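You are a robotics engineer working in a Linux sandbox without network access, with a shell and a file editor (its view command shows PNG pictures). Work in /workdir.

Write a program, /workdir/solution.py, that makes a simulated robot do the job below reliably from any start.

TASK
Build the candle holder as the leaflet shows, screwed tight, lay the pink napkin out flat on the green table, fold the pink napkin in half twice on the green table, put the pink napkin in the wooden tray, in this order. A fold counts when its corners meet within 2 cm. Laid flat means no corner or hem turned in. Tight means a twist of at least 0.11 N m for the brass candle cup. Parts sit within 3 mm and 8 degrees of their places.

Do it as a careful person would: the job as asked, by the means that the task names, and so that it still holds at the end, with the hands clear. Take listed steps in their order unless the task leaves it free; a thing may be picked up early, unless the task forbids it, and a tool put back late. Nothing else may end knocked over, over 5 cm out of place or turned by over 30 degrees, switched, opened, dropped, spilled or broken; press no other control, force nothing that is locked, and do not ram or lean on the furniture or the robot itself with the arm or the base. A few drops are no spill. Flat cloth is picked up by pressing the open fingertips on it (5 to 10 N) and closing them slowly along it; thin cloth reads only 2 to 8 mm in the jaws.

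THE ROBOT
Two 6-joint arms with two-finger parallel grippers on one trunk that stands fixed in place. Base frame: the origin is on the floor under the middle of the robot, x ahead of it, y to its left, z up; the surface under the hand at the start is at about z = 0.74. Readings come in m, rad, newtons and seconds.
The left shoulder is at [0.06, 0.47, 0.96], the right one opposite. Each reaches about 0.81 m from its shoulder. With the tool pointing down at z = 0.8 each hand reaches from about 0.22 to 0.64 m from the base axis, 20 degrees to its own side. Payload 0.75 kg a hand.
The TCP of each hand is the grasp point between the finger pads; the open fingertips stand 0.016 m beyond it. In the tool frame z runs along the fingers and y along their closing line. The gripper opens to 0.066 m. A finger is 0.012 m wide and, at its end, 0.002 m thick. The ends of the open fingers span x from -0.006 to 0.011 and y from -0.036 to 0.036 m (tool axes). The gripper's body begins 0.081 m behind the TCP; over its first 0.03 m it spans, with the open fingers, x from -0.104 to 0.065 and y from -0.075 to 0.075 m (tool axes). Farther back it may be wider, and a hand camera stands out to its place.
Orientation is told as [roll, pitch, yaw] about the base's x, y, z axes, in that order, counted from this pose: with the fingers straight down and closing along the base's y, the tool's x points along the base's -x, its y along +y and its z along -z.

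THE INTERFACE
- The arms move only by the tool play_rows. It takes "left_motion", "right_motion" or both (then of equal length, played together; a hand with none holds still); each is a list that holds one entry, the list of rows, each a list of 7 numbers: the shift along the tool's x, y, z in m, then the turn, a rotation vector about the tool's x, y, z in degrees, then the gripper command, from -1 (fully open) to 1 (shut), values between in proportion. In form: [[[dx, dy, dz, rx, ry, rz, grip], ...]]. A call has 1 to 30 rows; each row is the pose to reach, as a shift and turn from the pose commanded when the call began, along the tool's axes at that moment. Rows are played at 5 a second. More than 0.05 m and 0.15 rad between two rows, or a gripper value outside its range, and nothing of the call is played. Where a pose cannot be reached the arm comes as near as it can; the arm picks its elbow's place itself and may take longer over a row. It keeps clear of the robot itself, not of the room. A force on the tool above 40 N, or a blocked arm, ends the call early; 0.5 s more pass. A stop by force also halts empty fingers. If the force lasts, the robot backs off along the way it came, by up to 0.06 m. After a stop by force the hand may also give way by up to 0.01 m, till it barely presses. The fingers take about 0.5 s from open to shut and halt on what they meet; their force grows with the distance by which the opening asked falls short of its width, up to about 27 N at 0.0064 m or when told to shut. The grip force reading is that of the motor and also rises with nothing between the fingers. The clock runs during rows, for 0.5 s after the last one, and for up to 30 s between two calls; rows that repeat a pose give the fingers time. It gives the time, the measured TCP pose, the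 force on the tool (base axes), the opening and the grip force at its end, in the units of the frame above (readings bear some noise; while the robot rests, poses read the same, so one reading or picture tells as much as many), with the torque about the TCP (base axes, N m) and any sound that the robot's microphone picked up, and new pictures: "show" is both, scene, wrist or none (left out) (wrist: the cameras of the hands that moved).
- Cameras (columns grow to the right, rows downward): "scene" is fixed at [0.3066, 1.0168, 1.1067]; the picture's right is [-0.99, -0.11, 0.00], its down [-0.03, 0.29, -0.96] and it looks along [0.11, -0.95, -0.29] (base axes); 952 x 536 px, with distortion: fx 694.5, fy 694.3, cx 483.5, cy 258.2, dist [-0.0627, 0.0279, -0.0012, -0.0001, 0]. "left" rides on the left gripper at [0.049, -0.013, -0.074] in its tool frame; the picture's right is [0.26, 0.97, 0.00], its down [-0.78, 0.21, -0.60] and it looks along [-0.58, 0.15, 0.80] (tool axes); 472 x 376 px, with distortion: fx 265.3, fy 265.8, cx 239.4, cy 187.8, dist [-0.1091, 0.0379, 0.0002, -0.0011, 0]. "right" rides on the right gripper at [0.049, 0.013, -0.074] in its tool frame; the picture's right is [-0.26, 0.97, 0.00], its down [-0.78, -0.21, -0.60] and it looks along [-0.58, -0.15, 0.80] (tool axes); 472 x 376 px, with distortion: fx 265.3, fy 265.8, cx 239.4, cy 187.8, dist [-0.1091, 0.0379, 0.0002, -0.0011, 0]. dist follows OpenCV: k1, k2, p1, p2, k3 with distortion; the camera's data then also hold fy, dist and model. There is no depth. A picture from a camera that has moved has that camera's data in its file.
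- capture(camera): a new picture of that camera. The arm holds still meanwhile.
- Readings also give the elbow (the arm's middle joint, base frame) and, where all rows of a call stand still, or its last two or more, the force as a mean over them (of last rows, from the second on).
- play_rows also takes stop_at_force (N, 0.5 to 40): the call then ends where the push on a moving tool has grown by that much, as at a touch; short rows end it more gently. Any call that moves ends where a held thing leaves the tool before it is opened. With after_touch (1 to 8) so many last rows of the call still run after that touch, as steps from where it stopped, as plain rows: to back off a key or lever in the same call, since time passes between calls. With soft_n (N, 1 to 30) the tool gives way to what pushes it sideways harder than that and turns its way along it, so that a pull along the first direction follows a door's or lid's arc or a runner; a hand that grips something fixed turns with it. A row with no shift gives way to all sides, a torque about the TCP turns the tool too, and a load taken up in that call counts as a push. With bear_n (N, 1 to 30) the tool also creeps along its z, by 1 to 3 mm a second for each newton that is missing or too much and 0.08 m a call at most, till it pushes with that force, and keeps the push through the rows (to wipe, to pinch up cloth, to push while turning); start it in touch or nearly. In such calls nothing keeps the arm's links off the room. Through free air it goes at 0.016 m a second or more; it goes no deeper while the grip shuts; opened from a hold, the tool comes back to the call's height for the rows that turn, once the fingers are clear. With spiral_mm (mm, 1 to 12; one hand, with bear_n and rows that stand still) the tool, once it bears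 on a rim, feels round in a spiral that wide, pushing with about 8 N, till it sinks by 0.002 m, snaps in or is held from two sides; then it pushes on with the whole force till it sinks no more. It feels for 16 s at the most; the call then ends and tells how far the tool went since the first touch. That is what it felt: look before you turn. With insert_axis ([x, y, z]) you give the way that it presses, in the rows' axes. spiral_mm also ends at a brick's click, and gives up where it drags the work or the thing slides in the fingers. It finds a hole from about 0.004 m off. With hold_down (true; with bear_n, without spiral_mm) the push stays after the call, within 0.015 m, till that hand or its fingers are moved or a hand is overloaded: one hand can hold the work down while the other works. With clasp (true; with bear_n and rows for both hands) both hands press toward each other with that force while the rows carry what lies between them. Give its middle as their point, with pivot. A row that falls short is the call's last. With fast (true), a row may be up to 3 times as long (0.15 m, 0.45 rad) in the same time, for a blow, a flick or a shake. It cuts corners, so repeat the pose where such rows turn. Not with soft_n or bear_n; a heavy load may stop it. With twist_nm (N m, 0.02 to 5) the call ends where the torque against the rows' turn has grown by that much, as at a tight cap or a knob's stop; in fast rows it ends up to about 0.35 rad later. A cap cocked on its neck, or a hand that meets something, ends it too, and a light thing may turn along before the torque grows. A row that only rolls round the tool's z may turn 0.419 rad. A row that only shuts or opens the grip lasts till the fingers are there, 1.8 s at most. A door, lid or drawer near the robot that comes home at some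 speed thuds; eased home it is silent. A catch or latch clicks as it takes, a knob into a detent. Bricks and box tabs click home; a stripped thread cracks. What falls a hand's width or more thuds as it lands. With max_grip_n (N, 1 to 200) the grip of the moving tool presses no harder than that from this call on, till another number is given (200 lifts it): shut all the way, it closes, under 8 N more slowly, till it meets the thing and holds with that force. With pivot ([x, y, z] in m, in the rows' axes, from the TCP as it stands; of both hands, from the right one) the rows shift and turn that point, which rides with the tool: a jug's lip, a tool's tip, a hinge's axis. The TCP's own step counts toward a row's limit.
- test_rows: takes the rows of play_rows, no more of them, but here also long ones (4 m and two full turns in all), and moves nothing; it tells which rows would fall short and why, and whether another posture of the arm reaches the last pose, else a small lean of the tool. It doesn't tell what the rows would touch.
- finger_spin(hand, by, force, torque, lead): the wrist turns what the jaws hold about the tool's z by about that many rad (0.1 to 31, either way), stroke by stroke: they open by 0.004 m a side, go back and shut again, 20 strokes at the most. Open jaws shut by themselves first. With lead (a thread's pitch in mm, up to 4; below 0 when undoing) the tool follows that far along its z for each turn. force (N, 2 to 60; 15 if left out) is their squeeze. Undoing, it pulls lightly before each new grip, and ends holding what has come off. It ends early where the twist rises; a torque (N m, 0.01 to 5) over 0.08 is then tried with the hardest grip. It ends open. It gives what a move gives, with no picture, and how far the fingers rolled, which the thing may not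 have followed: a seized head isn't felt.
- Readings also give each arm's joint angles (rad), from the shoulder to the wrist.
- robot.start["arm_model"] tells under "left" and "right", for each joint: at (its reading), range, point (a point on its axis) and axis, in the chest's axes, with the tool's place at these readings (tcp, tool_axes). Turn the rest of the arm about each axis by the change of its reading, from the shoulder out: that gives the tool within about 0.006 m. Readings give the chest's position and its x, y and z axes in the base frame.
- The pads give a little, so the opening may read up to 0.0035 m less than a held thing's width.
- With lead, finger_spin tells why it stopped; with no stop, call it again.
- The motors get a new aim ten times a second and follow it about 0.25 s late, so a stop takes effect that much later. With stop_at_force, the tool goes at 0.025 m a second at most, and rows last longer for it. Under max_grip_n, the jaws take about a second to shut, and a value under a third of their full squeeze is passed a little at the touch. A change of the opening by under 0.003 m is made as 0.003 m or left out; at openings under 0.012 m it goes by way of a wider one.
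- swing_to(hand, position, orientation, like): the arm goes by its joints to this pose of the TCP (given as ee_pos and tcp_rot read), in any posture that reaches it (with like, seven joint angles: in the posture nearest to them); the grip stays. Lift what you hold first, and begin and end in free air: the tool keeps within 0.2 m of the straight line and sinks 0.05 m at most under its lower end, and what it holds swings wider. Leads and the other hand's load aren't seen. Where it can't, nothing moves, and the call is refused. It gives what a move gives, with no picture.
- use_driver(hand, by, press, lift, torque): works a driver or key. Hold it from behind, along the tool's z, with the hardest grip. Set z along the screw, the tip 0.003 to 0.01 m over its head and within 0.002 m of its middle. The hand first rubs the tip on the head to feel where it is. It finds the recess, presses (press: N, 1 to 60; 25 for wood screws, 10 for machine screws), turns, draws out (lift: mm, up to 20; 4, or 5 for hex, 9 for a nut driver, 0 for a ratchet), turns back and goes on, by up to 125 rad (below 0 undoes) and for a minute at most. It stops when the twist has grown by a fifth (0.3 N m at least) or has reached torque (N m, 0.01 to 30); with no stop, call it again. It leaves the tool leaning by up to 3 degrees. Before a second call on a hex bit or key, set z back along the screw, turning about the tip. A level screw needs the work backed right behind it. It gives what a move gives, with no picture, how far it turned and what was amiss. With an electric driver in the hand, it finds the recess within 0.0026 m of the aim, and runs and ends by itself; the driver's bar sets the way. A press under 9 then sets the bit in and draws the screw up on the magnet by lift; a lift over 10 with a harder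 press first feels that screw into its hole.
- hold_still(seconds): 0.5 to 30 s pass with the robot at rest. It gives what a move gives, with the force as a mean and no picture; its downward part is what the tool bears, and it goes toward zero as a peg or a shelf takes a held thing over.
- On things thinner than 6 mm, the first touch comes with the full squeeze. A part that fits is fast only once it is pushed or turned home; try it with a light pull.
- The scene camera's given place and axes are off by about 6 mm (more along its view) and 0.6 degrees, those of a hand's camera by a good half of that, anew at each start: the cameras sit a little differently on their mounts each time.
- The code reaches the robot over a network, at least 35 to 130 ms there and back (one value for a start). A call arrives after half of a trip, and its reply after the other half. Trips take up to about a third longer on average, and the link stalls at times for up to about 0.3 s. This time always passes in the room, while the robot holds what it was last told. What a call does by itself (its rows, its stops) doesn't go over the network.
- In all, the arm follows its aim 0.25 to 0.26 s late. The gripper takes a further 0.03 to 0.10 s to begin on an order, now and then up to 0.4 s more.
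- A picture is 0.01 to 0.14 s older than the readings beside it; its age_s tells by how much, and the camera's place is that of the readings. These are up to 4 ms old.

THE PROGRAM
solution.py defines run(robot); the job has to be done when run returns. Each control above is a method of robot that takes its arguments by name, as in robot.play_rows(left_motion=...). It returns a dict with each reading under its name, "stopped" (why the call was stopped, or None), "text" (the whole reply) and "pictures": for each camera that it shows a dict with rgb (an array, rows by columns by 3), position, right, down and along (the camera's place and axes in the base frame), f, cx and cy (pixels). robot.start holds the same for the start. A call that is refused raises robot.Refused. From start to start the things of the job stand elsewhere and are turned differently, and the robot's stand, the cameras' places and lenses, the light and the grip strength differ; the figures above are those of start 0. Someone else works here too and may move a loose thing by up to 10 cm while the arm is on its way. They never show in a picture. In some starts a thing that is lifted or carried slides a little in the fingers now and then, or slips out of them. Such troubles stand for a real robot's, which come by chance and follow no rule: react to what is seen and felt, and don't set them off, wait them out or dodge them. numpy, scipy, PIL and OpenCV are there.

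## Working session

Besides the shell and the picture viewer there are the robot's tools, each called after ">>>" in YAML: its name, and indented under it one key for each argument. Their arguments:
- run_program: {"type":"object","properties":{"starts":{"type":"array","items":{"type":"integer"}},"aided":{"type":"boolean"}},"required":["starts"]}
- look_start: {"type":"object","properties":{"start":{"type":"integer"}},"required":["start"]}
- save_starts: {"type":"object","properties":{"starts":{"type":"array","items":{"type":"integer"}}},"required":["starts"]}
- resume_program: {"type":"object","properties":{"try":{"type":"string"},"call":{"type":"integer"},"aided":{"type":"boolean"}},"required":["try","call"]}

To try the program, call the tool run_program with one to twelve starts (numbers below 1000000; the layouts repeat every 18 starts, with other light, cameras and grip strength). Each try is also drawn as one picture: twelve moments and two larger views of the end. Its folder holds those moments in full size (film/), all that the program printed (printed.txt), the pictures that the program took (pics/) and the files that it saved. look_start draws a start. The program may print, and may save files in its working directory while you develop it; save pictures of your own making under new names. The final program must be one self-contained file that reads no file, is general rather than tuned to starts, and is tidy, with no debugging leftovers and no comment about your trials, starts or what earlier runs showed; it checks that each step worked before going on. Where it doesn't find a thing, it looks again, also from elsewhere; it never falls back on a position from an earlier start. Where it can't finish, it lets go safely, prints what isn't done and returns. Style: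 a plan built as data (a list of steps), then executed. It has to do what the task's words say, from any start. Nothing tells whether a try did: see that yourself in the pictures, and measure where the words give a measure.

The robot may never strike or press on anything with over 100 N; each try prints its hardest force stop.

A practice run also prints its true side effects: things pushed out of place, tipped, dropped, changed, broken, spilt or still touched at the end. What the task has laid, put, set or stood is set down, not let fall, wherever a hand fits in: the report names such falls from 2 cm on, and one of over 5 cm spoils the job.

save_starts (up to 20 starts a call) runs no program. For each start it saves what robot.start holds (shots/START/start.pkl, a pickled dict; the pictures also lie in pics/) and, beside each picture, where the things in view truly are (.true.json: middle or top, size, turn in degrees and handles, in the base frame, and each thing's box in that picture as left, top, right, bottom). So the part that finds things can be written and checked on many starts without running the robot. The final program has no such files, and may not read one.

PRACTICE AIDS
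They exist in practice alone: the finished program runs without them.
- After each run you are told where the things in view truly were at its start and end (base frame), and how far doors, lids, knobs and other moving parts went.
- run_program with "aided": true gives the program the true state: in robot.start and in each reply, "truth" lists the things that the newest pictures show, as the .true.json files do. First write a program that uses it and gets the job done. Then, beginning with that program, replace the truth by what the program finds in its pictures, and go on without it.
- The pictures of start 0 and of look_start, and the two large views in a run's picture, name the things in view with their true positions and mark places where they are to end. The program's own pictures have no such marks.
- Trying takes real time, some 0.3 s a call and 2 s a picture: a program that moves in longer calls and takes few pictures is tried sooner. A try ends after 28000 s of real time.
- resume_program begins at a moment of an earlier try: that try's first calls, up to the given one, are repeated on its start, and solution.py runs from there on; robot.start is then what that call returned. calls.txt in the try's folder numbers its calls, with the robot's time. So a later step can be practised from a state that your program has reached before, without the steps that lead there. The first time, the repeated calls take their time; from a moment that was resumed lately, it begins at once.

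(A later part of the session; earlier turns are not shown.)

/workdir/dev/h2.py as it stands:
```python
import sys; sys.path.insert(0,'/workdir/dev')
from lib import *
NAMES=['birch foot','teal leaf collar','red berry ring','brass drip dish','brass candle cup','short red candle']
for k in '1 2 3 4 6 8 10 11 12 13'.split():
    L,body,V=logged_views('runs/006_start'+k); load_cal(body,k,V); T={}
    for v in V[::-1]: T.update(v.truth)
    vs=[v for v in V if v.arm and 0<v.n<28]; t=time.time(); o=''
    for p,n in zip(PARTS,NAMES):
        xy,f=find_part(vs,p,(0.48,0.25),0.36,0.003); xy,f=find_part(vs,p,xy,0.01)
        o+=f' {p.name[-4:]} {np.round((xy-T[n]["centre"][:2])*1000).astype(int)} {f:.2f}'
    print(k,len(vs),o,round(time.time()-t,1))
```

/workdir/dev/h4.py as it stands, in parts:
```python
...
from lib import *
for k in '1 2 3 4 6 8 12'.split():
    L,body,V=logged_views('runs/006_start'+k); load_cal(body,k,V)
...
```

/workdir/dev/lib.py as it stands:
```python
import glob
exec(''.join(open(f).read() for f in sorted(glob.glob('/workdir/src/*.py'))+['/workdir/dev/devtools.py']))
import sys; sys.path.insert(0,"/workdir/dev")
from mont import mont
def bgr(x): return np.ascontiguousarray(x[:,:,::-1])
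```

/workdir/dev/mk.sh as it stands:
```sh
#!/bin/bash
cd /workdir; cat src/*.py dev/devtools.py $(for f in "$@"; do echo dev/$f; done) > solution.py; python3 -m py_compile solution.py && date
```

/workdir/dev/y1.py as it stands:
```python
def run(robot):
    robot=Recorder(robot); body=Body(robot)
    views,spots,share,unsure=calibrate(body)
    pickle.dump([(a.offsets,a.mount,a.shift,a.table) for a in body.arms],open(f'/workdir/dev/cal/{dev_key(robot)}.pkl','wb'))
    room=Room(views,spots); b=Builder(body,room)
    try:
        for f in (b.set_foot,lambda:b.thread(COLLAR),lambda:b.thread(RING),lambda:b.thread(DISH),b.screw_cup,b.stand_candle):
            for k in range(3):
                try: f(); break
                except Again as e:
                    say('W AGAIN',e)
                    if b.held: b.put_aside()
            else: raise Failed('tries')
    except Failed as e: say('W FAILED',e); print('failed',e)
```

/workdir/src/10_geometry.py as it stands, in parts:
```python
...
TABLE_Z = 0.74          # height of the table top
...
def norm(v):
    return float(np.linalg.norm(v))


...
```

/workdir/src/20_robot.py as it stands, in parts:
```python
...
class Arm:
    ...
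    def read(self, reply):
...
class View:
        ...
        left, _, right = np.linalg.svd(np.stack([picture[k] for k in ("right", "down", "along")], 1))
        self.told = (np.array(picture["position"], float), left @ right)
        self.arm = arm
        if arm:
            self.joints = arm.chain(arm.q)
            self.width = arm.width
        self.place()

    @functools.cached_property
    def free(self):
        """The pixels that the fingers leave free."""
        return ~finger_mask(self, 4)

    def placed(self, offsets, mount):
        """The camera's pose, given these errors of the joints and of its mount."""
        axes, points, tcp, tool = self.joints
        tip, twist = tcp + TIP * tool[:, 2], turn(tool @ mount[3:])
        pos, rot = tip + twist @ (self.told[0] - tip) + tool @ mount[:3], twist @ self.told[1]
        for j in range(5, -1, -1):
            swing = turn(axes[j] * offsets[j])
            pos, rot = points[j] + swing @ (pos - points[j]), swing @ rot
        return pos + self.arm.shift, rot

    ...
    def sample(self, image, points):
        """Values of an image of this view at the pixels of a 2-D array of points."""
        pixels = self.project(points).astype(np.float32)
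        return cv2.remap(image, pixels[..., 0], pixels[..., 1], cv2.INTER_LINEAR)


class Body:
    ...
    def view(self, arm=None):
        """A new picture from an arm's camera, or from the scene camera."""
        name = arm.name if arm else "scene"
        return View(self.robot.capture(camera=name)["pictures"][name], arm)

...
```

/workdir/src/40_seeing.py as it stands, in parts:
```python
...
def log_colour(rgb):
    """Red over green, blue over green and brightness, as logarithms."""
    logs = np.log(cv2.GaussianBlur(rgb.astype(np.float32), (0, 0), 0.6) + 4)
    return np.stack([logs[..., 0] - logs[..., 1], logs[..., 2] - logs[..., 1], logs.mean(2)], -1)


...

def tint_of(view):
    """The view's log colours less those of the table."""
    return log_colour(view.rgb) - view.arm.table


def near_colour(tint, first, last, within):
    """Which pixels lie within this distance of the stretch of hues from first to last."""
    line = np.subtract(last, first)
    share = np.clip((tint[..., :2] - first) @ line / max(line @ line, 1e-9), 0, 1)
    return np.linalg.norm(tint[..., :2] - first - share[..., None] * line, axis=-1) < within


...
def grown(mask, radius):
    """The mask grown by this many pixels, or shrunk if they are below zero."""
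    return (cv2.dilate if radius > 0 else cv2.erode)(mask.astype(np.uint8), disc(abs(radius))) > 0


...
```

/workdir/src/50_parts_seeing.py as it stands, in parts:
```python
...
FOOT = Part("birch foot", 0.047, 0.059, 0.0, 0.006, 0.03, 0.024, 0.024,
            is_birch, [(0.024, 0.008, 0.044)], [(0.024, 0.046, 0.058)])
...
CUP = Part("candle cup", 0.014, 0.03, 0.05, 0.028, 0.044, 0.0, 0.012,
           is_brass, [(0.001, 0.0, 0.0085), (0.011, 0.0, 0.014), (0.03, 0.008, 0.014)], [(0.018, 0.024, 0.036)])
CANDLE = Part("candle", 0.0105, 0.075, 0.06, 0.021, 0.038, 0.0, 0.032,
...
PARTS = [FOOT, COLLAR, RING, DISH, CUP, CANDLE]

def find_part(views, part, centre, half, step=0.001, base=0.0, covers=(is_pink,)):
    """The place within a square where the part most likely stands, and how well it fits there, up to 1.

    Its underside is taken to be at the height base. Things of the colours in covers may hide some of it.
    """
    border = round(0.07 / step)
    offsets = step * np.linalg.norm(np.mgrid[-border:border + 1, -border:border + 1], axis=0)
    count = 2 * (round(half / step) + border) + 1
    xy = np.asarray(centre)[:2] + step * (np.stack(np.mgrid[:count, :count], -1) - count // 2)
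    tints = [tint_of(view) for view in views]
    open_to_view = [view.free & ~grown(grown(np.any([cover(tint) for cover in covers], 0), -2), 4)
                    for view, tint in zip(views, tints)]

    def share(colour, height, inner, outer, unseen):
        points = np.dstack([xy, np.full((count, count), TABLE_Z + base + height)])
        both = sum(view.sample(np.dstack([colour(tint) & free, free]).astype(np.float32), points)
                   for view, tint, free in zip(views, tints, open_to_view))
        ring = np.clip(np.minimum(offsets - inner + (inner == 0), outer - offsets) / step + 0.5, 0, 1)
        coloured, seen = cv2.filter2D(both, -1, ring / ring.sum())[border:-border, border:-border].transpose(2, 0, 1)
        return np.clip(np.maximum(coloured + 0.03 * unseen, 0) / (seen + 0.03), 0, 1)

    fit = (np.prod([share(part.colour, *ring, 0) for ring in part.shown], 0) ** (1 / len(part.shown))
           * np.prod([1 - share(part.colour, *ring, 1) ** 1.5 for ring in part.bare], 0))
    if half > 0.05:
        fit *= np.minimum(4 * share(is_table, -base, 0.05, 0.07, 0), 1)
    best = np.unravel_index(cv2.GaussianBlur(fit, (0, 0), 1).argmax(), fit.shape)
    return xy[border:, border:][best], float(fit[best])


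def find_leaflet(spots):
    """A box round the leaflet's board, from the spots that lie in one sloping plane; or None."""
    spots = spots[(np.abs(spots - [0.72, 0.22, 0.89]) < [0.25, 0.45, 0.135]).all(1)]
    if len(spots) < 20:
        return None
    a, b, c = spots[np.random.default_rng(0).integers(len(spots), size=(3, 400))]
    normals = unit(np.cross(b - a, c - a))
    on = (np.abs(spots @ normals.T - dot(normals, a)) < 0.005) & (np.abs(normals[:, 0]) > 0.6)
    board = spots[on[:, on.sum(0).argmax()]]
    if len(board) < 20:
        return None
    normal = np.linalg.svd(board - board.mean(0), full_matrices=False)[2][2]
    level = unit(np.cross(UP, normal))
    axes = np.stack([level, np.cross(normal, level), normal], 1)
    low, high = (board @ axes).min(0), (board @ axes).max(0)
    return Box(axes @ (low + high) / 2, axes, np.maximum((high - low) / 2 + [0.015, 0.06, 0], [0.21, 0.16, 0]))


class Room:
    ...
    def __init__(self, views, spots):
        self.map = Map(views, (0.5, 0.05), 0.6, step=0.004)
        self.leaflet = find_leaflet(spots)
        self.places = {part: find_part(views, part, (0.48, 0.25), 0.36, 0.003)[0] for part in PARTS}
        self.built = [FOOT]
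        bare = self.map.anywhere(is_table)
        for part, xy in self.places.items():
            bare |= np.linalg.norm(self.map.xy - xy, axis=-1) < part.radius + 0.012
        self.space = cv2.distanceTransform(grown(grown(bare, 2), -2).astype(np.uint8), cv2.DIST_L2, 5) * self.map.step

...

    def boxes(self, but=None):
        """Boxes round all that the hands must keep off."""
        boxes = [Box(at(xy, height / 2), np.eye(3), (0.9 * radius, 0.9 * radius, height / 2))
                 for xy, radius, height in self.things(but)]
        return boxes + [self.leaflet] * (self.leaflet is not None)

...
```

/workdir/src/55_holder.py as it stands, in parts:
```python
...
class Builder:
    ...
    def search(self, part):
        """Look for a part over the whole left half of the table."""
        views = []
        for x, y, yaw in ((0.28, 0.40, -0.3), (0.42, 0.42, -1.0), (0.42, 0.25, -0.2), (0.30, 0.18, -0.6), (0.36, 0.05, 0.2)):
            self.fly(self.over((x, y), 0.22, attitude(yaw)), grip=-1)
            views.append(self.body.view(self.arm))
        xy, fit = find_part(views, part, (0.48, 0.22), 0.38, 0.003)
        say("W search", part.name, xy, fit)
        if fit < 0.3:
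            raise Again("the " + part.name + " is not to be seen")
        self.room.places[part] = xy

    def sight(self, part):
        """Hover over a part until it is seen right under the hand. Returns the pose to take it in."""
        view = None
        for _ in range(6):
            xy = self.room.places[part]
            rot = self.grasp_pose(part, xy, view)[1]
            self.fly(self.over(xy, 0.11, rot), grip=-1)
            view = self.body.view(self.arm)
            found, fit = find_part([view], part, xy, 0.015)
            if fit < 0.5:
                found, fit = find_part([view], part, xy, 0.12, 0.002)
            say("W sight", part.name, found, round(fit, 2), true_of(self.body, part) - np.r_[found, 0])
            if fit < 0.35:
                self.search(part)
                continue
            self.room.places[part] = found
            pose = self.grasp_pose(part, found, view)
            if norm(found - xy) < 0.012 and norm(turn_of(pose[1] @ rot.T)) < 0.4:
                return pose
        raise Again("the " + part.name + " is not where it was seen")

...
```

```bash
cd /workdir && cat src/30_calibration.py; cat v/lay.txt
```

```text
# --------------------------------------------------------------------------------------------
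# Calibration: the errors of the joint readings and camera mounts, from views of the room
# --------------------------------------------------------------------------------------------

# Edges of the end of an open finger, in tool axes: its back, its end and its inner side.
FINGER_EDGES = np.array([[[0.0105, 0.0412, 0.004], [0.0077, 0.0374, TIP]],
                         [[0.0077, 0.033, TIP], [-0.0016, 0.033, TIP]],
                         [[-0.0016, 0.033, TIP], [-0.0088, 0.035, -0.004]]])


def pick(image, pixels):
    """Values of an image at a 2-D array of fractional pixels."""
    pixels = np.asarray(pixels, np.float32)
    return cv2.remap(image, pixels[..., 0], pixels[..., 1], cv2.INTER_LINEAR, borderMode=cv2.BORDER_REPLICATE)


def find_edges(image, pixels, normals, reach):
    """How far along each normal the image rises most steeply, and by how much it rises there."""
    steps = np.arange(-reach, reach + 0.01, 0.25)
    line = pixels[:, None] + normals[:, None] * steps[:, None]
    rise = np.maximum(pick(image, line + normals[:, None]) - pick(image, line - normals[:, None]), 0)
    near = np.abs(steps - steps[rise.argmax(1)][:, None]) <= 1.5
    weight = near * np.maximum(rise - rise.max(1, keepdims=True) / 2, 0) + 1e-9
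    return (weight * steps).sum(1) / weight.sum(1), rise.max(1)


def fit_mount(views):
    """The camera's shift on its mount, from where the open fingertips stand in these views."""
    view = views[0]
    image = np.percentile([v.rgb.max(2) for v in views], 75, axis=0).astype(np.float32)
    tcp, tool = view.joints[2:]
    share = np.linspace(0.2, 0.8, 9)[:, None]
    edges = np.array([(a + share * (b - a)) * [1, side, 1] for side in (-1, 1) for a, b in FINGER_EDGES])
    view.pos, view.rot = view.told

    def outline(shift):
        return view.project(tcp + (edges - shift) @ tool.T)

    along = np.diff(outline(np.zeros(3))[:, [0, -1]], axis=1)[:, 0]
    normals = np.repeat([unit(across(d)) * side for d, side in zip(along, [-1] * 3 + [1] * 3)], 9, axis=0)
    soft = np.log(cv2.GaussianBlur(image, (0, 0), 1) + 10)

    def contrast(shift):
        pixels = outline(shift).reshape(1, -1, 2)
        return (pick(soft, pixels + 3 * normals) - pick(soft, pixels - 3 * normals)).mean()

    grid = np.arange(-0.012, 0.012, 0.001)
    shift = max((np.array([x, y, z]) for x in grid for y in grid for z in (-0.005, 0, 0.005)), key=contrast)
    for reach in (6, 4, 3, 2, 2):
        pixels = outline(shift).reshape(-1, 2)
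        miss = find_edges(image, pixels, normals, reach)[0]
        slope = np.array([((outline(shift + d).reshape(-1, 2) - pixels) * normals).sum(1) for d in np.eye(3) * 1e-4]).T
        weight = 1 / np.sqrt(1 + (3 * miss / reach) ** 2)
        shift = shift + 1e-4 * np.linalg.lstsq(slope * weight[:, None], miss * weight, rcond=None)[0]
    view.place()
    return shift


def finger_mask(view, margin=2):
    """The pixels that the fingers cover."""
    tcp, tool = view.joints[2:]
    mask = np.zeros(view.rgb.shape[:2], np.uint8)
    for side in (-1, 1):
        tip = (FINGER_EDGES.reshape(-1, 3) - [0, (OPENING - view.width) / 2, 0]) * [1, side, 1] - view.arm.mount[:3]
        local = (tcp + tip @ tool.T - view.told[0]) @ view.told[1]
        pixels = cv2.projectPoints(local, np.zeros(3), np.zeros(3), view.matrix, view.dist)[0][:, 0]
        ends = [pixels[a] + 600 * unit(pixels[a] - pixels[b]) for a, b in ((0, 1), (5, 4))]
        outline = np.r_[[ends[0]], pixels, [ends[1]], [ends[0] + ends[1] - pixels[2]]]
        cv2.fillPoly(mask, [np.round(outline).astype(np.int32)], 1)
    return cv2.dilate(mask, np.ones((2 * margin + 1,) * 2, np.uint8)) > 0


def find_features(view):
    """Rays (camera axes) and descriptors of the distinct spots in a view."""
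    grey = cv2.resize(cv2.cvtColor(view.rgb, cv2.COLOR_RGB2GRAY), None, fx=2, fy=2, interpolation=cv2.INTER_CUBIC)
    free = cv2.resize((~finger_mask(view, 8)).astype(np.uint8), None, fx=2, fy=2)
    spots, looks = cv2.SIFT_create(contrastThreshold=0.015).detectAndCompute(grey, free)
    keep = [k for k, spot in enumerate(spots) if spot.size > 3.5]
    if len(keep) < 10:
        return np.zeros((0, 3)), np.zeros((0, 128), np.float32)
    pixels = (np.array([spots[k].pt for k in keep]) + 0.25) / 2 - 0.5
    return view.local_rays(pixels), np.sqrt(looks[keep] / looks[keep].sum(1, keepdims=True))


def match_features(view_a, found_a, view_b, found_b):
    """Index pairs of features that look alike and can be the same spot on or over the table."""
    if min(len(found_a[0]), len(found_b[0])) < 10:
        return []
    alike = found_a[1] @ found_b[1].T
    a, b = np.arange(len(alike)), alike.argmax(1)
    gaps = np.sqrt(np.maximum(2 - 2 * np.partition(alike, -2, axis=1)[:, -2:], 0))
    keep = (alike.argmax(0)[b] == a) & (gaps[:, 1] < 0.78 * gaps[:, 0])
    a, b = a[keep], b[keep]
    rays_a, rays_b = found_a[0][a] @ view_a.rot.T, found_b[0][b] @ view_b.rot.T
    keep = np.zeros(len(a), bool)
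    for z in TABLE_Z + np.arange(-0.01, 0.26, 0.02):
        far_a, far_b = (z - view_a.pos[2]) / rays_a[:, 2], (z - view_b.pos[2]) / rays_b[:, 2]
        apart = view_a.pos + far_a[:, None] * rays_a - view_b.pos - far_b[:, None] * rays_b
        keep |= (far_a > 0) & (far_b > 0) & (far_a < 0.8) & (np.linalg.norm(apart, axis=1) < 0.04 + 0.06 * far_a)
    a, b = a[keep], b[keep]
    if len(a) < 10:
        return []
    flat_a, flat_b = (found[0][k, :2] / found[0][k, 2:] for found, k in ((found_a, a), (found_b, b)))
    agree = cv2.findEssentialMat(flat_a, flat_b, np.eye(3), cv2.RANSAC, 0.999, 0.003)[1]
    if agree is None or agree.sum() < 10:
        return []
    return list(zip(a[agree[:, 0] > 0], b[agree[:, 0] > 0]))


def find_tracks(views):
    """Spots seen in three views or more, each as a list of (view number, ray in camera axes)."""
    found = [find_features(view) for view in views]
    parent = {}

    def root(node):
        while parent.setdefault(node, node) != node:
            node = parent[node]
        return node

    for i in range(len(views)):
        for j in range(i):
            for a, b in match_features(views[i], found[i], views[j], found[j]):
                parent[root((i, a))] = root((j, b))
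    groups = {}
    for node in list(parent):
        groups.setdefault(root(node), []).append(node)
    return [[(i, found[i][0][k]) for i, k in group] for group in groups.values()
            if len({i for i, _ in group}) == len(group) >= 3]


def cross_matrices(v):
    return np.cross(np.eye(3), v[:, None, :])


def adjust(views, tracks, arms):
    """Bundle adjustment of the arms' joint offsets and camera mounts.

    Each view may also lie a little off by itself, for the play in the gears. Returns the
    spots, the share of sightings that fit, and how unsure each arm's worst offset still is.
    """
    count = len(views)
    seen_in = np.array([i for track in tracks for i, _ in track])
    spot_of = np.array([k for k, track in enumerate(tracks) for _ in track])
    rays = np.array([ray for track in tracks for _, ray in track])
    focal = views[0].matrix[0, 0]
    own = [slice(12 * arms.index(view.arm), 12 * arms.index(view.arm) + 12) for view in views]
    play = [slice(12 * len(arms) + 6 * i, 12 * len(arms) + 6 * i + 6) for i in range(count)]
    spread = np.r_[np.tile([0.04, 0.012, 0.012, 0.06, 0.04, 0.05] + [0.0003] * 3 + [0.004] * 3, len(arms)),
                   np.tile([0.0005] * 3 + [0.0018] * 3, count)]
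    expected = np.r_[np.concatenate([np.r_[np.zeros(6), arm.mount[:3], np.zeros(3)] for arm in arms]), np.zeros(6 * count)]
    x, weight = expected.copy(), np.ones(len(rays))

    def summed(values, index, size):
        total = np.zeros((size, *values.shape[1:]))
        np.add.at(total, index, values)
        return total

    for step in range(14):
        places, turns, slope = np.zeros((count, 3)), np.zeros((count, 3, 3)), np.zeros((count, 6, len(x)))
        for i, view in enumerate(views):
            pos, rot = view.placed(*x[own[i]].reshape(2, 6))
            axes, points, tcp, tool = view.joints
            hinges = np.r_[points, np.tile(tcp + TIP * tool[:, 2], (3, 1))]
            twists = np.c_[np.cross(np.r_[axes, tool.T], pos - hinges), np.r_[axes, tool.T]].T
            places[i], turns[i] = pos + x[play[i]][:3], turn(x[play[i]][3:]) @ rot
            slope[i, :, own[i]] = np.c_[twists[:, :6], np.eye(6, 3) @ tool, twists[:, 6:]]
            slope[i, :, play[i]] = np.eye(6)
        slope = slope.reshape(6 * count, -1)
        sight = np.einsum("nij,nj->ni", turns[seen_in], rays)
        sideways = np.eye(3) - sight[:, :, None] * sight[:, None, :]
        far = np.ones(len(rays))
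        for _ in range(2):
            scaled = sideways * (weight / far ** 2)[:, None, None]
            pull = summed(np.einsum("nij,nj->ni", scaled, places[seen_in]), spot_of, len(tracks))
            spots = np.linalg.solve(summed(scaled, spot_of, len(tracks)) + 1e-7 * np.eye(3), pull[..., None])[..., 0]
            line = spots[spot_of] - places[seen_in]
            far = np.maximum(np.linalg.norm(line, axis=1), 0.05)
        line = line / far[:, None]
        miss = (line - sight) * focal
        error = np.linalg.norm(miss, axis=1)
        weight = 1 / (1 + (error / max(0.5, 8 * 0.6 ** step)) ** 2)
        by_spot = (np.eye(3) - line[:, :, None] * line[:, None, :]) * (focal / far)[:, None, None]
        by_view = np.concatenate([-by_spot, cross_matrices(sight) * focal], 2)
        trust = 4 * weight[:, None, None]
        view_t, spot_t = trust * by_view.transpose(0, 2, 1), trust * by_spot.transpose(0, 2, 1)
        link = np.zeros((count, 6, len(tracks), 3))
        link[seen_in, :, spot_of, :] = view_t @ by_spot
        give = np.linalg.inv(summed(spot_t @ by_spot, spot_of, len(tracks)) + np.eye(3))
        passed = np.einsum("aitj,tjk->aitk", link, give).reshape(6 * count, -1)
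        stiff = -passed @ link.reshape(6 * count, -1).T
        for i, block in enumerate(summed(view_t @ by_view, seen_in, count)):
            stiff[6 * i:6 * i + 6, 6 * i:6 * i + 6] += block
        push = (summed(view_t @ miss[..., None], seen_in, count).ravel()
                - passed @ summed(spot_t @ miss[..., None], spot_of, len(tracks)).ravel())
        stiff = slope.T @ stiff @ slope + np.diag(spread ** -2)
        x = x - np.linalg.solve(stiff, slope.T @ push + (x - expected) / spread ** 2)
    unsure = np.sqrt(np.diag(np.linalg.inv(stiff)))
    for k, arm in enumerate(arms):
        arm.offsets, arm.mount = x[12 * k:12 * k + 12].reshape(2, 6)
    for view in views:
        view.place()
    good = summed((error > 1.0).astype(float), spot_of, len(tracks)) == 0
    return spots[good], float((error < 1.0).mean()), [unsure[12 * k + 1:12 * k + 6].max() for k in range(len(arms))]


# Poses for the first look round: x, y (mirrored for the right hand), height, yaw and lean.
SURVEY = [((0.28, 0.27, 0.30, 0.0, 0.0), (0.28, 0.27, 0.30, -0.2, 0.0)),
          ((0.30, 0.47, 0.27, -0.5, 0.0), (0.36, 0.42, 0.27, -1.0, 0.0)),
          ((0.46, 0.46, 0.20, -1.2, 0.0), (0.48, 0.33, 0.20, -1.3, 0.0)),
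          ((0.45, 0.30, 0.17, -0.3, 0.35), None),
          ((0.42, 0.10, 0.17, 0.7, 0.0), None),
          ((0.40, 0.00, 0.18, -0.5, 0.45), None),
          ((0.33, 0.15, 0.23, -0.7, 0.0), None),
          ((0.32, 0.36, 0.26, 0.1, 0.0), (0.33, 0.12, 0.23, -0.7, 0.0)),
          (None, (0.40, 0.00, 0.18, -0.5, 0.45)),
          (None, (0.40, -0.05, 0.20, -0.9, 0.6)),
          (None, (0.40, 0.10, 0.18, 0.1, 0.0))]


def park_pose(arm):
    return at((0.30, 0.42 * arm.side), 0.27), attitude(-0.2 * arm.side)


def calibrate(body):
    """Look round with both hands and find the errors of their readings. Returns the views and spots."""
    views = []
    for stops in SURVEY:
        goals = {arm: [(at((stop[0], stop[1] * arm.side), stop[2]), attitude(stop[3] * arm.side, stop[4]))]
                 for arm, stop in zip(body.arms, stops) if stop}
        body.move(goals, grip=-1, rest=2)
        views += [body.view(arm) for arm in goals]
    body.move({arm: [park_pose(arm)] for arm in body.arms})
    for arm in body.arms:
        own = [view for view in views if view.arm is arm]
        arm.mount[:3] = fit_mount(own)
        arm.table = table_colour(own)
    spots, share, unsure = adjust(views, find_tracks(views), body.arms)
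    return views, spots, share, unsure


0 front 0.225 ty -0.050 tray [0.403, -0.402] -85.0 nap [0.392, -0.111] foot(0.34,0.11) collar(0.31,0.32) ring(0.57,0.22) dish(0.55,0.34) candle(0.52,0.13) cup(0.46,0.31)
1 front 0.275 ty 0.000 tray [0.477, -0.329] -88.0 nap [0.471, -0.018] foot(0.54,0.14) collar(0.35,0.39) ring(0.49,0.28) dish(0.63,0.40) candle(0.41,0.24) cup(0.47,0.42)
2 front 0.225 ty 0.050 tray [0.39, -0.316] -90.0 nap [0.437, 0.021] foot(0.49,0.38) collar(0.33,0.38) ring(0.50,0.16) dish(0.33,0.21) candle(0.58,0.41) cup(0.55,0.52)
3 front 0.275 ty -0.050 tray [0.429, -0.394] -101.0 nap [0.46, -0.018] foot(0.59,0.34) collar(0.45,0.23) ring(0.57,0.09) dish(0.45,0.10) candle(0.45,0.39) cup(0.46,0.33)
4 front 0.225 ty 0.050 tray [0.514, -0.271] -104.0 nap [0.377, 0.057] foot(0.45,0.24) collar(0.33,0.47) ring(0.46,0.46) dish(0.31,0.24) candle(0.47,0.38) cup(0.54,0.20)
5 front 0.275 ty 0.050 tray [0.567, -0.311] -89.0 nap [0.407, 0.047] foot(0.62,0.28) collar(0.50,0.44) ring(0.62,0.47) dish(0.52,0.17) candle(0.35,0.16) cup(0.32,0.27)
6 front 0.175 ty -0.050 tray [0.431, -0.39] -91.0 nap [0.427, -0.026] foot(0.39,0.25) collar(0.25,0.28) ring(0.47,0.06) dish(0.33,0.10) candle(0.48,0.17) cup(0.44,0.39)
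7 front 0.275 ty 0.050 tray [0.449, -0.289] -95.0 nap [0.501, 0.007] foot(0.46,0.23) collar(0.39,0.47) ring(0.58,0.17) dish(0.33,0.19) candle(0.63,0.49) cup(0.42,0.37)
8 front 0.225 ty -0.100 tray [0.446, -0.436] -89.0 nap [0.396, -0.125] foot(0.46,0.06) collar(0.31,0.30) ring(0.56,0.30) dish(0.45,0.27) candle(0.33,0.07) cup(0.35,0.18)
9 front 0.275 ty -0.050 tray [0.56, -0.402] -88.0 nap [0.5, -0.087] foot(0.48,0.28) collar(0.33,0.34) ring(0.48,0.39) dish(0.39,0.07) candle(0.56,0.08) cup(0.60,0.23)
10 front 0.325 ty -0.050 tray [0.567, -0.385] -102.0 nap [0.468, -0.088] foot(0.57,0.32) collar(0.43,0.38) ring(0.44,0.10) dish(0.53,0.15) candle(0.57,0.40) cup(0.70,0.29)
11 front 0.225 ty 0.000 tray [0.422, -0.355] -86.0 nap [0.395, 0.024] foot(0.44,0.36) collar(0.30,0.37) ring(0.38,0.21) dish(0.56,0.25) candle(0.30,0.46) cup(0.57,0.15)
12 front 0.225 ty 0.100 tray [0.467, -0.23] -76.0 nap [0.43, 0.069] foot(0.39,0.40) collar(0.59,0.42) ring(0.55,0.16) dish(0.47,0.51) candle(0.30,0.40) cup(0.48,0.44)
13 front 0.225 ty 0.100 tray [0.528, -0.218] -97.0 nap [0.385, 0.081] foot(0.53,0.53) collar(0.36,0.51) ring(0.47,0.33) dish(0.37,0.30) candle(0.57,0.21) cup(0.60,0.32)
14 front 0.275 ty 0.050 tray [0.51, -0.269] -86.0 nap [0.505, 0.067] foot(0.43,0.34) collar(0.40,0.50) ring(0.58,0.36) dish(0.40,0.23) candle(0.45,0.15) cup(0.33,0.16)
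15 front 0.275 ty 0.050 tray [0.515, -0.295] -88.0 nap [0.522, 0.051] foot(0.54,0.26) collar(0.51,0.47) ring(0.63,0.43) dish(0.43,0.21) candle(0.42,0.31) cup(0.66,0.23)
16 front 0.275 ty -0.050 tray [0.411, -0.364] -94.0 nap [0.468, -0.038] foot(0.48,0.17) collar(0.33,0.22) ring(0.61,0.28) dish(0.66,0.12) candle(0.44,0.37) cup(0.42,0.28)
17 front 0.175 ty 0.000 tray [0.395, -0.352] -88.0 nap [0.349, 0.013] foot(0.33,0.29) collar(0.49,0.33) ring(0.29,0.41) dish(0.23,0.15) candle(0.41,0.17) cup(0.47,0.11)
```

```bash
cd /workdir && python3 - <<'E'
import re
p='src/50_parts_seeing.py'; s=open(p).read()
s=s.replace("[(0.018, 0.024, 0.036)])","[(0.015, 0.019, 0.029)])")
old=s[s.index("    def share(colour, height"):s.index("    fit = (np.prod")]
new='''    masks = {colour: [np.dstack([colour(tint) & free, free]).astype(np.float32) for tint, free in zip(tints, open_to_view)]
             for colour in (part.colour, is_table)}

    def share(colour, height, inner, outer, unseen):
        points = np.dstack([xy, np.full((count, count), TABLE_Z + base + height)])
        both = sum(view.sample(mask, points) for view, mask in zip(views, masks[colour]))
        ring = np.clip(np.minimum(offsets - inner + (inner == 0), outer - offsets) / step + 0.5, 0, 1)
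        coloured, seen = cv2.filter2D(both, -1, ring / ring.sum())[border:-border, border:-border].transpose(2, 0, 1)
        return np.clip(np.maximum(coloured + 0.03 * unseen, 0) / (seen + 0.03), 0, 1)

'''
s=s.replace("\n"+old,new)
open(p,'w').write(s)
E
python3 dev/h2.py
```

```text
1 15  foot [ 6 -2] 0.91 llar [ 6 -1] 0.92 ring [ 5 -3] 0.84 dish [10 -1] 0.82  cup [ 7 -2] 0.73 ndle [ 4 -1] 0.64 9.6
2 15  foot [ 0 -3] 0.91 llar [ 1 -2] 0.93 ring [-3 -4] 0.78 dish [-1 -2] 0.89  cup [-209 -305] 0.65 ndle [ 2 -3] 0.64 10.6
3 15  foot [ 6 -3] 0.90 llar [ 5 -1] 0.94 ring [ 3 -2] 0.75 dish [ 4 -1] 0.89  cup [ 6 -2] 0.74 ndle [ 6 -1] 0.61 9.6
4 15  foot [-7  4] 0.89 llar [-6  3] 0.92 ring [-9  5] 0.75 dish [-5  4] 0.91  cup [-227   32] 0.65 ndle [-7  5] 0.67 14.2
6 15  foot [-2  0] 0.91 llar [0 3] 0.92 ring [-4 -3] 0.65 dish [-2  0] 0.91  cup [-1  1] 0.78 ndle [-3  0] 0.67 10.5
8 15  foot [2 1] 0.93 llar [2 1] 0.93 ring [0 1] 0.79 dish [1 0] 0.88  cup [3 0] 0.87 ndle [ 4 -3] 0.65 11.1
10 2  foot [0 0] 0.94 llar [-3 -5] 0.91 ring [-2 -3] 0.75 dish [-1 -5] 0.82  cup [-424 -117] 0.52 ndle [-149 -280] 0.41 1.6
11 2  foot [-4  3] 0.90 llar [-5  2] 0.92 ring [-5  1] 0.82 dish [-2  4] 0.80  cup [-3  2] 0.62 ndle [  60 -235] 0.40 1.4
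12 15  foot [-4  0] 0.93 llar [-2  2] 0.94 ring [-3  0] 0.86 dish [-3  1] 0.86  cup [-3  1] 0.78 ndle [-4  2] 0.64 9.8
13 2  foot [5 1] 0.59 llar [4 0] 0.93 ring [ 4 -2] 0.80 dish [ 5 -1] 0.86  cup [-240  -18] 0.60 ndle [8 3] 0.64 1.4
```

```bash
cd /workdir && python3 - <<'E'
import re,glob
p='src/40_seeing.py'; s=open(p).read()
old=s[s.index("def tint_of(view):"):s.index("def near_colour")]
s=s.replace(old,"")
s=s.replace("tint_of(view)","view.tint")
open(p,'w').write(s)
p='src/20_robot.py'; s=open(p).read()
s=s.replace('''    def placed(self, offsets, mount):''','''    @functools.cached_property
    def tint(self):
        """The log colours, less those of the table."""
        return log_colour(self.rgb) - self.arm.table

    def placed(self, offsets, mount):''')
open(p,'w').write(s)
for p in ['src/55_holder.py']+glob.glob('dev/*.py'):
    s=open(p).read(); t=re.sub(r"tint_of\((\w+)\)",r"\1.tint",s)
    if t!=s: open(p,'w').write(t)
p='src/50_parts_seeing.py'; s=open(p).read()
old=s[s.index("def find_part"):s.index("def find_leaflet")]
new='''def find_part(views, part, centre, half, step=0.001, base=0.0, covers=(is_pink,), taken=()):
    """The place within a square where the part most likely stands, and how well it fits there, up to 1.

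    Its underside is taken to be at the height base. Things of the colours in covers may hide some of it.
    The places in taken belong to other parts.
    """
    border = round(0.07 / step)
    offsets = step * np.linalg.norm(np.mgrid[-border:border + 1, -border:border + 1], axis=0)
    count = 2 * (round(half / step) + border) + 1
    xy = np.asarray(centre)[:2] + step * (np.stack(np.mgrid[:count, :count], -1) - count // 2)
    clear = [view.free & ~grown(grown(np.any([cover(view.tint) for cover in covers], 0), -2), 4) for view in views]
    masks = {colour: [np.dstack([colour(view.tint) & free, free]).astype(np.float32) for view, free in zip(views, clear)]
             for colour in (part.colour, is_table)}

    def share(colour, height, inner, outer, unseen):
        points = np.dstack([xy, np.full((count, count), TABLE_Z + base + height)])
        both = sum(view.sample(mask, points) for view, mask in zip(views, masks[colour]))
        ring = np.clip(np.minimum(offsets - inner + (inner == 0), outer - offsets) / step + 0.5, 0, 1)
        coloured, seen = cv2.filter2D(both, -1, ring / ring.sum())[border:-border, border:-border].transpose(2, 0, 1)
        return np.clip(np.maximum(coloured + 0.03 * unseen, 0) / (seen + 0.03), 0, 1)

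    fit = (np.prod([share(part.colour, *ring, 0) for ring in part.shown], 0) ** (1 / len(part.shown))
           * np.prod([1 - share(part.colour, *ring, 1) ** 1.5 for ring in part.bare], 0))
    if half > 0.05:
        fit *= np.minimum(4 * share(is_table, -base, 0.05, 0.07, 0), 1)
    inner = xy[border:-border, border:-border]
    for place in taken:
        fit[np.linalg.norm(inner - place, axis=-1) < 0.035] = 0
    best = np.unravel_index(cv2.GaussianBlur(fit, (0, 0), 1).argmax(), fit.shape)
    return inner[best], float(fit[best])


'''
s=s.replace(old,new)
s=s.replace('''        self.places = {part: find_part(views, part, (0.48, 0.25), 0.36, 0.003)[0] for part in PARTS}
''','''        self.places = {}
        for part in PARTS:
            self.places[part] = find_part(views, part, (0.48, 0.25), 0.36, 0.003, taken=self.places.values())[0]
''')
s=s.replace("[(0.015, 0.019, 0.029)])","[(0.016, 0.022, 0.034)])")
open(p,'w').write(s)
p='src/55_holder.py'; s=open(p).read()
s=s.replace("xy, fit = find_part(views, part, (0.48, 0.22), 0.38, 0.003)","xy, fit = find_part(views, part, (0.48, 0.22), 0.38, 0.003, taken=self.room.others(part))")
s=s.replace("found, fit = find_part([view], part, xy, 0.12, 0.002)","found, fit = find_part([view], part, xy, 0.12, 0.002, taken=self.room.others(part))")
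open(p,'w').write(s)
p='src/50_parts_seeing.py'; s=open(p).read()
s=s.replace('''    def boxes(self, but=None):''','''    def others(self, part):
        """The places of the things that a part could be mistaken for."""
        alike = [other for other in PARTS if other.colour is part.colour and other is not part]
        return [self.places[FOOT if other in self.built else other] for other in alike]

    def boxes(self, but=None):''')
open(p,'w').write(s)
p='dev/h2.py'; s=open(p).read()
s=s.replace("'1 2 3 4 6 8 10 11 12 13'","'1 2 3 4 6 8 12'").replace("o=''","o=''; tk=[]").replace("0.36,0.003);","0.36,0.003,taken=tk); tk.append(xy);")
open(p,'w').write(s)
E
python3 dev/h2.py
```

```text
1 15  foot [ 6 -2] 0.91 llar [ 6 -1] 0.92 ring [ 5 -3] 0.84 dish [10 -1] 0.82  cup [ 6 -2] 0.75 ndle [ 4 -1] 0.64 12.9
2 15  foot [ 0 -3] 0.91 llar [ 1 -2] 0.93 ring [-3 -4] 0.78 dish [-1 -2] 0.89  cup [ 2 -3] 0.69 ndle [ 2 -3] 0.64 12.1
3 15  foot [ 6 -3] 0.90 llar [ 5 -1] 0.94 ring [ 3 -2] 0.75 dish [ 4 -1] 0.89  cup [ 5 -2] 0.76 ndle [ 6 -1] 0.61 10.1
4 15  foot [-7  4] 0.89 llar [-6  3] 0.92 ring [-9  5] 0.75 dish [-5  4] 0.91  cup [-5  5] 0.70 ndle [-7  5] 0.67 9.2
6 15  foot [-2  0] 0.91 llar [0 3] 0.92 ring [-4 -3] 0.65 dish [-2  0] 0.91  cup [-1  1] 0.79 ndle [-3  0] 0.67 9.9
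8 15  foot [2 1] 0.93 llar [2 1] 0.93 ring [0 1] 0.79 dish [1 0] 0.88  cup [3 0] 0.88 ndle [ 4 -3] 0.65 10.7
12 15  foot [-4  0] 0.93 llar [-2  2] 0.94 ring [-3  0] 0.86 dish [-3  1] 0.86  cup [-4  1] 0.80 ndle [-4  2] 0.64 11.9
```

```bash
cd /workdir && dev/mk.sh y1.py
```

```text
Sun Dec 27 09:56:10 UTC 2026
```

>>> run_program:
  starts: [0,10,16,17,3]
  aided: true

```text
start 0: the program ran to its end; ended at 276 s after 223 calls; force stops 0; side effects: none; picture: runs/036_start0/film.png
truly, at the start (base frame, m): birch foot middle [0.34, 0.11, 0.769], turned 27.0 degrees; teal leaf collar middle [0.314, 0.32, 0.746], turned -104.0 degrees; red berry ring middle [0.574, 0.222, 0.746], turned -105.0 degrees; brass drip dish middle [0.546, 0.342, 0.745], turned 35.0 degrees; short red candle middle [0.521, 0.132, 0.777], turned -77.0 degrees; brass candle cup middle [0.457, 0.314, 0.755], turned -61.0 degrees; pink napkin middle [0.392, -0.111, 0.756], its own corners [[0.423, -0.071, 0.741], [0.474, -0.135, 0.748], [0.366, -0.219, 0.741], [0.285, -0.035, 0.742]], 33% lying open; green table top [0.555, -0.05, 0.74], turned -90.0 degrees; wooden tray top [0.403, -0.402, 0.745], turned -85.0 degrees; wooden tray middle [0.403, -0.402, 0.754], turned -85.0 degrees
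truly, at the end (base frame, m): birch foot middle [0.432, 0.181, 0.769], turned 28.0 degrees; teal leaf collar middle [0.432, 0.181, 0.77], turned 171.0 degrees; red berry ring middle [0.432, 0.181, 0.783], turned 79.0 degrees; brass drip dish middle [0.433, 0.181, 0.795], turned -143.0 degrees; short red candle middle [0.521, 0.132, 0.777], turned -77.0 degrees; brass candle cup middle [0.446, 0.186, 0.803], turned -172.0 degrees; pink napkin middle [0.392, -0.111, 0.756], its own corners [[0.423, -0.071, 0.741], [0.474, -0.135, 0.748], [0.366, -0.219, 0.741], [0.285, -0.035, 0.742]], 33% lying open; green table top [0.555, -0.05, 0.74], turned -90.0 degrees; wooden tray top [0.403, -0.402, 0.745], turned -85.0 degrees; wooden tray middle [0.403, -0.402, 0.754], turned -85.0 degrees; candle holder leaflet middle [0.746, 0.178, 0.873], turned -94.0 degrees; twine roll middle [0.385, -0.65, 0.759], turned -90.0 degrees; brown mailer left inner wall middle [0.36, -0.756, 0.741], turned to -0.0 degrees (shut 90.0, open 0.0)
truly, parts that move: brown mailer left inner wall turns from 90 (shut) to 0 (open) degrees: -0 at the start, -0 to -0 on the way, -0 at the end
failed the candle cup has slipped out

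start 10: the program ran to its end; ended at 247 s after 187 calls; force stops 0; side effects: none; picture: runs/036_start10/film.png
truly, at the start (base frame, m): birch foot middle [0.574, 0.315, 0.769], turned -164.0 degrees; teal leaf collar middle [0.431, 0.376, 0.746], turned 162.0 degrees; red berry ring middle [0.436, 0.103, 0.746], turned -8.0 degrees; brass drip dish middle [0.527, 0.15, 0.745], turned 38.0 degrees; short red candle middle [0.574, 0.402, 0.777], turned 102.0 degrees; brass candle cup middle [0.698, 0.291, 0.755], turned -62.0 degrees; pink napkin middle [0.468, -0.088, 0.756], its own corners [[0.503, -0.055, 0.741], [0.55, -0.125, 0.741], [0.458, -0.247, 0.741], [0.368, -0.022, 0.741]], 35% lying open; green table top [0.655, -0.05, 0.74], turned -90.0 degrees; wooden tray top [0.567, -0.385, 0.745], turned -102.0 degrees; wooden tray middle [0.567, -0.385, 0.754], turned -102.0 degrees
truly, at the end (base frame, m): birch foot middle [0.549, 0.303, 0.769], turned -165.0 degrees; teal leaf collar middle [0.55, 0.303, 0.77], turned 148.0 degrees; red berry ring middle [0.549, 0.302, 0.782], turned 43.0 degrees; short red candle middle [0.574, 0.402, 0.777], turned 102.0 degrees; brass candle cup middle [0.471, 0.4, 0.755], turned -64.0 degrees; pink napkin middle [0.468, -0.088, 0.756], its own corners [[0.503, -0.055, 0.741], [0.55, -0.125, 0.741], [0.458, -0.247, 0.741], [0.368, -0.022, 0.741]], 35% lying open; green table top [0.655, -0.05, 0.74], turned -90.0 degrees; wooden tray top [0.567, -0.385, 0.745], turned -102.0 degrees; wooden tray middle [0.567, -0.385, 0.754], turned -102.0 degrees; twine roll middle [0.485, -0.65, 0.759], turned -90.0 degrees
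truly, parts that move: brown mailer left inner wall turns from 90 (shut) to 0 (open) degrees: -0 at the start, -0 to -0 on the way, -0 at the end; light switch rocker turns from -7 (shut) to 7 (open) degrees: 7 at the start, 7 to 7 on the way, 7 at the end
failed a part is out of reach

start 16: the program ran to its end; ended at 198 s after 157 calls; force stops 0; side effects: none; picture: runs/036_start16/film.png
truly, at the start (base frame, m): birch foot middle [0.485, 0.17, 0.769], turned 164.0 degrees; teal leaf collar middle [0.333, 0.221, 0.746], turned -95.0 degrees; red berry ring middle [0.606, 0.28, 0.746], turned -107.0 degrees; brass drip dish middle [0.656, 0.125, 0.745], turned 173.0 degrees; short red candle middle [0.442, 0.367, 0.777], turned 166.0 degrees; brass candle cup middle [0.421, 0.283, 0.755], turned 83.0 degrees; pink napkin middle [0.468, -0.038, 0.753], its own corners [[0.507, -0.007, 0.741], [0.555, -0.074, 0.741], [0.447, -0.2, 0.741], [0.356, 0.052, 0.741]], 39% lying open; green table top [0.605, -0.05, 0.74], turned -90.0 degrees; wooden tray top [0.411, -0.364, 0.745], turned -94.0 degrees; wooden tray middle [0.411, -0.364, 0.754], turned -94.0 degrees
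truly, at the end (base frame, m): birch foot middle [0.331, 0.389, 0.769], turned 176.0 degrees; teal leaf collar middle [0.331, 0.388, 0.77], turned -70.0 degrees; red berry ring middle [0.33, 0.389, 0.782], turned -94.0 degrees; brass drip dish middle [0.503, 0.213, 0.745], turned 171.0 degrees; short red candle middle [0.442, 0.367, 0.777], turned 166.0 degrees; brass candle cup middle [0.421, 0.283, 0.755], turned 83.0 degrees; pink napkin middle [0.468, -0.038, 0.753], its own corners [[0.507, -0.007, 0.741], [0.555, -0.074, 0.741], [0.447, -0.2, 0.741], [0.356, 0.052, 0.741]], 39% lying open; green table top [0.605, -0.05, 0.74], turned -90.0 degrees; wooden tray top [0.411, -0.364, 0.745], turned -94.0 degrees; wooden tray middle [0.411, -0.364, 0.754], turned -94.0 degrees; candle holder leaflet middle [0.831, 0.122, 0.873], turned -90.0 degrees; twine roll middle [0.435, -0.65, 0.759], turned -90.0 degrees; brown mailer left inner wall middle [0.41, -0.756, 0.741], turned to -0.0 degrees (shut 90.0, open 0.0)
truly, parts that move: brown mailer left inner wall turns from 90 (shut) to 0 (open) degrees: -0 at the start, -0 to -0 on the way, -0 at the end
failed a part is out of reach

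start 17: the program ran to its end; ended at 387 s after 295 calls; force stops 0; side effects: none; picture: runs/036_start17/film.png
truly, at the start (base frame, m): birch foot middle [0.334, 0.289, 0.769], turned -1.0 degrees; teal leaf collar middle [0.487, 0.332, 0.746], turned 11.0 degrees; red berry ring middle [0.294, 0.409, 0.746], turned 64.0 degrees; brass drip dish middle [0.235, 0.15, 0.745], turned 19.0 degrees; short red candle middle [0.409, 0.168, 0.777], turned 89.0 degrees; brass candle cup middle [0.475, 0.11, 0.755], turned 158.0 degrees; pink napkin middle [0.349, 0.013, 0.755], its own corners [[0.394, 0.051, 0.74], [0.443, -0.022, 0.741], [0.331, -0.071, 0.741], [0.281, 0.114, 0.741]], 34% lying open; green table top [0.505, 0.0, 0.74], turned -90.0 degrees; wooden tray top [0.395, -0.352, 0.745], turned -88.0 degrees; candle holder leaflet middle [0.719, 0.246, 0.873], turned -90.0 degrees; wooden tray middle [0.395, -0.352, 0.754], turned -88.0 degrees
truly, at the end (base frame, m): birch foot middle [0.396, 0.426, 0.769], turned -98.0 degrees; teal leaf collar middle [0.396, 0.425, 0.77], turned -55.0 degrees; red berry ring middle [0.396, 0.425, 0.782], turned -9.0 degrees; brass drip dish middle [0.396, 0.426, 0.793], turned 171.0 degrees; short red candle middle [0.396, 0.426, 0.839], turned 112.0 degrees; brass candle cup middle [0.396, 0.426, 0.805], turned 48.0 degrees; pink napkin middle [0.349, 0.013, 0.755], its own corners [[0.394, 0.051, 0.74], [0.443, -0.022, 0.741], [0.331, -0.071, 0.741], [0.281, 0.114, 0.741]], 34% lying open; green table top [0.505, 0.0, 0.74], turned -90.0 degrees; wooden tray top [0.395, -0.352, 0.745], turned -88.0 degrees; wooden tray middle [0.395, -0.352, 0.754], turned -88.0 degrees; twine roll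 middle [0.335, -0.6, 0.759], turned -90.0 degrees; candle holder leaflet middle [0.719, 0.246, 0.873], turned -90.0 degrees; brown mailer left inner wall middle [0.31, -0.706, 0.741], turned to -0.0 degrees (shut 90.0, open 0.0); brown mailer left wall top middle [0.31, -0.735, 0.741], turned to -0.0 degrees (shut 90.0, open 0.0); brown mailer left outer wall middle [0.31, -0.765, 0.741], turned to -0.0 degrees (shut 90.0, open 0.0); brown mailer left front ear middle [0.234, -0.773, 0.741], turned to -0.0 degrees (shut 90.0, open 0.0)
truly, parts that move: brown mailer left inner wall turns from 90 (shut) to 0 (open) degrees: -0 at the start, -0 to -0 on the way, -0 at the end; brown mailer left wall top turns from 90 (shut) to 0 (open) degrees: -0 at the start, -0 to -0 on the way, -0 at the end; brown mailer left outer wall turns from 90 (shut) to 0 (open) degrees: -0 at the start, -0 to -0 on the way, -0 at the end; brown mailer left back ear turns from 90 (shut) to 0 (open) degrees: 0 at the start, 0 to 0 on the way, 0 at the end; light switch rocker turns from -7 (shut) to 7 (open) degrees: 7 at the start, 7 to 7 on the way, 7 at the end; brown mailer left front ear turns from 90 (shut) to 0 (open) degrees: -0 at the start, -0 to -0 on the way, -0 at the end
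failed the leaf collar is not in its place

start 3: the program ran to its end; ended at 514 s after 397 calls; force stops 0; side effects: ch foot on the floor; ch leaves on the floor; ch berries on the floor; ch dish on the floor; ch cup on the floor; picture: runs/036_start3/film.png
truly, at the start (base frame, m): birch foot middle [0.587, 0.34, 0.769], turned -2.0 degrees; teal leaf collar middle [0.454, 0.228, 0.746], turned -114.0 degrees; red berry ring middle [0.567, 0.087, 0.746], turned 49.0 degrees; brass drip dish middle [0.445, 0.102, 0.745], turned -145.0 degrees; short red candle middle [0.449, 0.388, 0.777], turned -85.0 degrees; brass candle cup middle [0.457, 0.333, 0.755], turned 110.0 degrees; pink napkin middle [0.46, -0.018, 0.759], its own corners [[0.499, -0.012, 0.741], [0.526, -0.081, 0.753], [0.409, -0.156, 0.741], [0.419, 0.048, 0.741]], 28% lying open; green table top [0.605, -0.05, 0.74], turned -90.0 degrees; wooden tray top [0.429, -0.394, 0.745], turned -101.0 degrees; wooden tray middle [0.429, -0.394, 0.754], turned -101.0 degrees
truly, at the end (base frame, m): short red candle middle [0.496, 0.4, 0.751], turned -76.0 degrees; pink napkin middle [0.46, -0.018, 0.759], its own corners [[0.499, -0.012, 0.741], [0.526, -0.081, 0.753], [0.409, -0.156, 0.741], [0.419, 0.048, 0.741]], 28% lying open; green table top [0.605, -0.05, 0.74], turned -90.0 degrees; wooden tray top [0.429, -0.394, 0.745], turned -101.0 degrees; wooden tray middle [0.429, -0.394, 0.754], turned -101.0 degrees; candle holder leaflet middle [0.786, 0.2, 0.873], turned -90.0 degrees; twine roll middle [0.435, -0.65, 0.759], turned -90.0 degrees; brown mailer left inner wall middle [0.41, -0.756, 0.741], turned to -0.0 degrees (shut 90.0, open 0.0)
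truly, parts that move: brown mailer left inner wall turns from 90 (shut) to 0 (open) degrees: -0 at the start, -0 to -0 on the way, -0 at the end
failed tries
```

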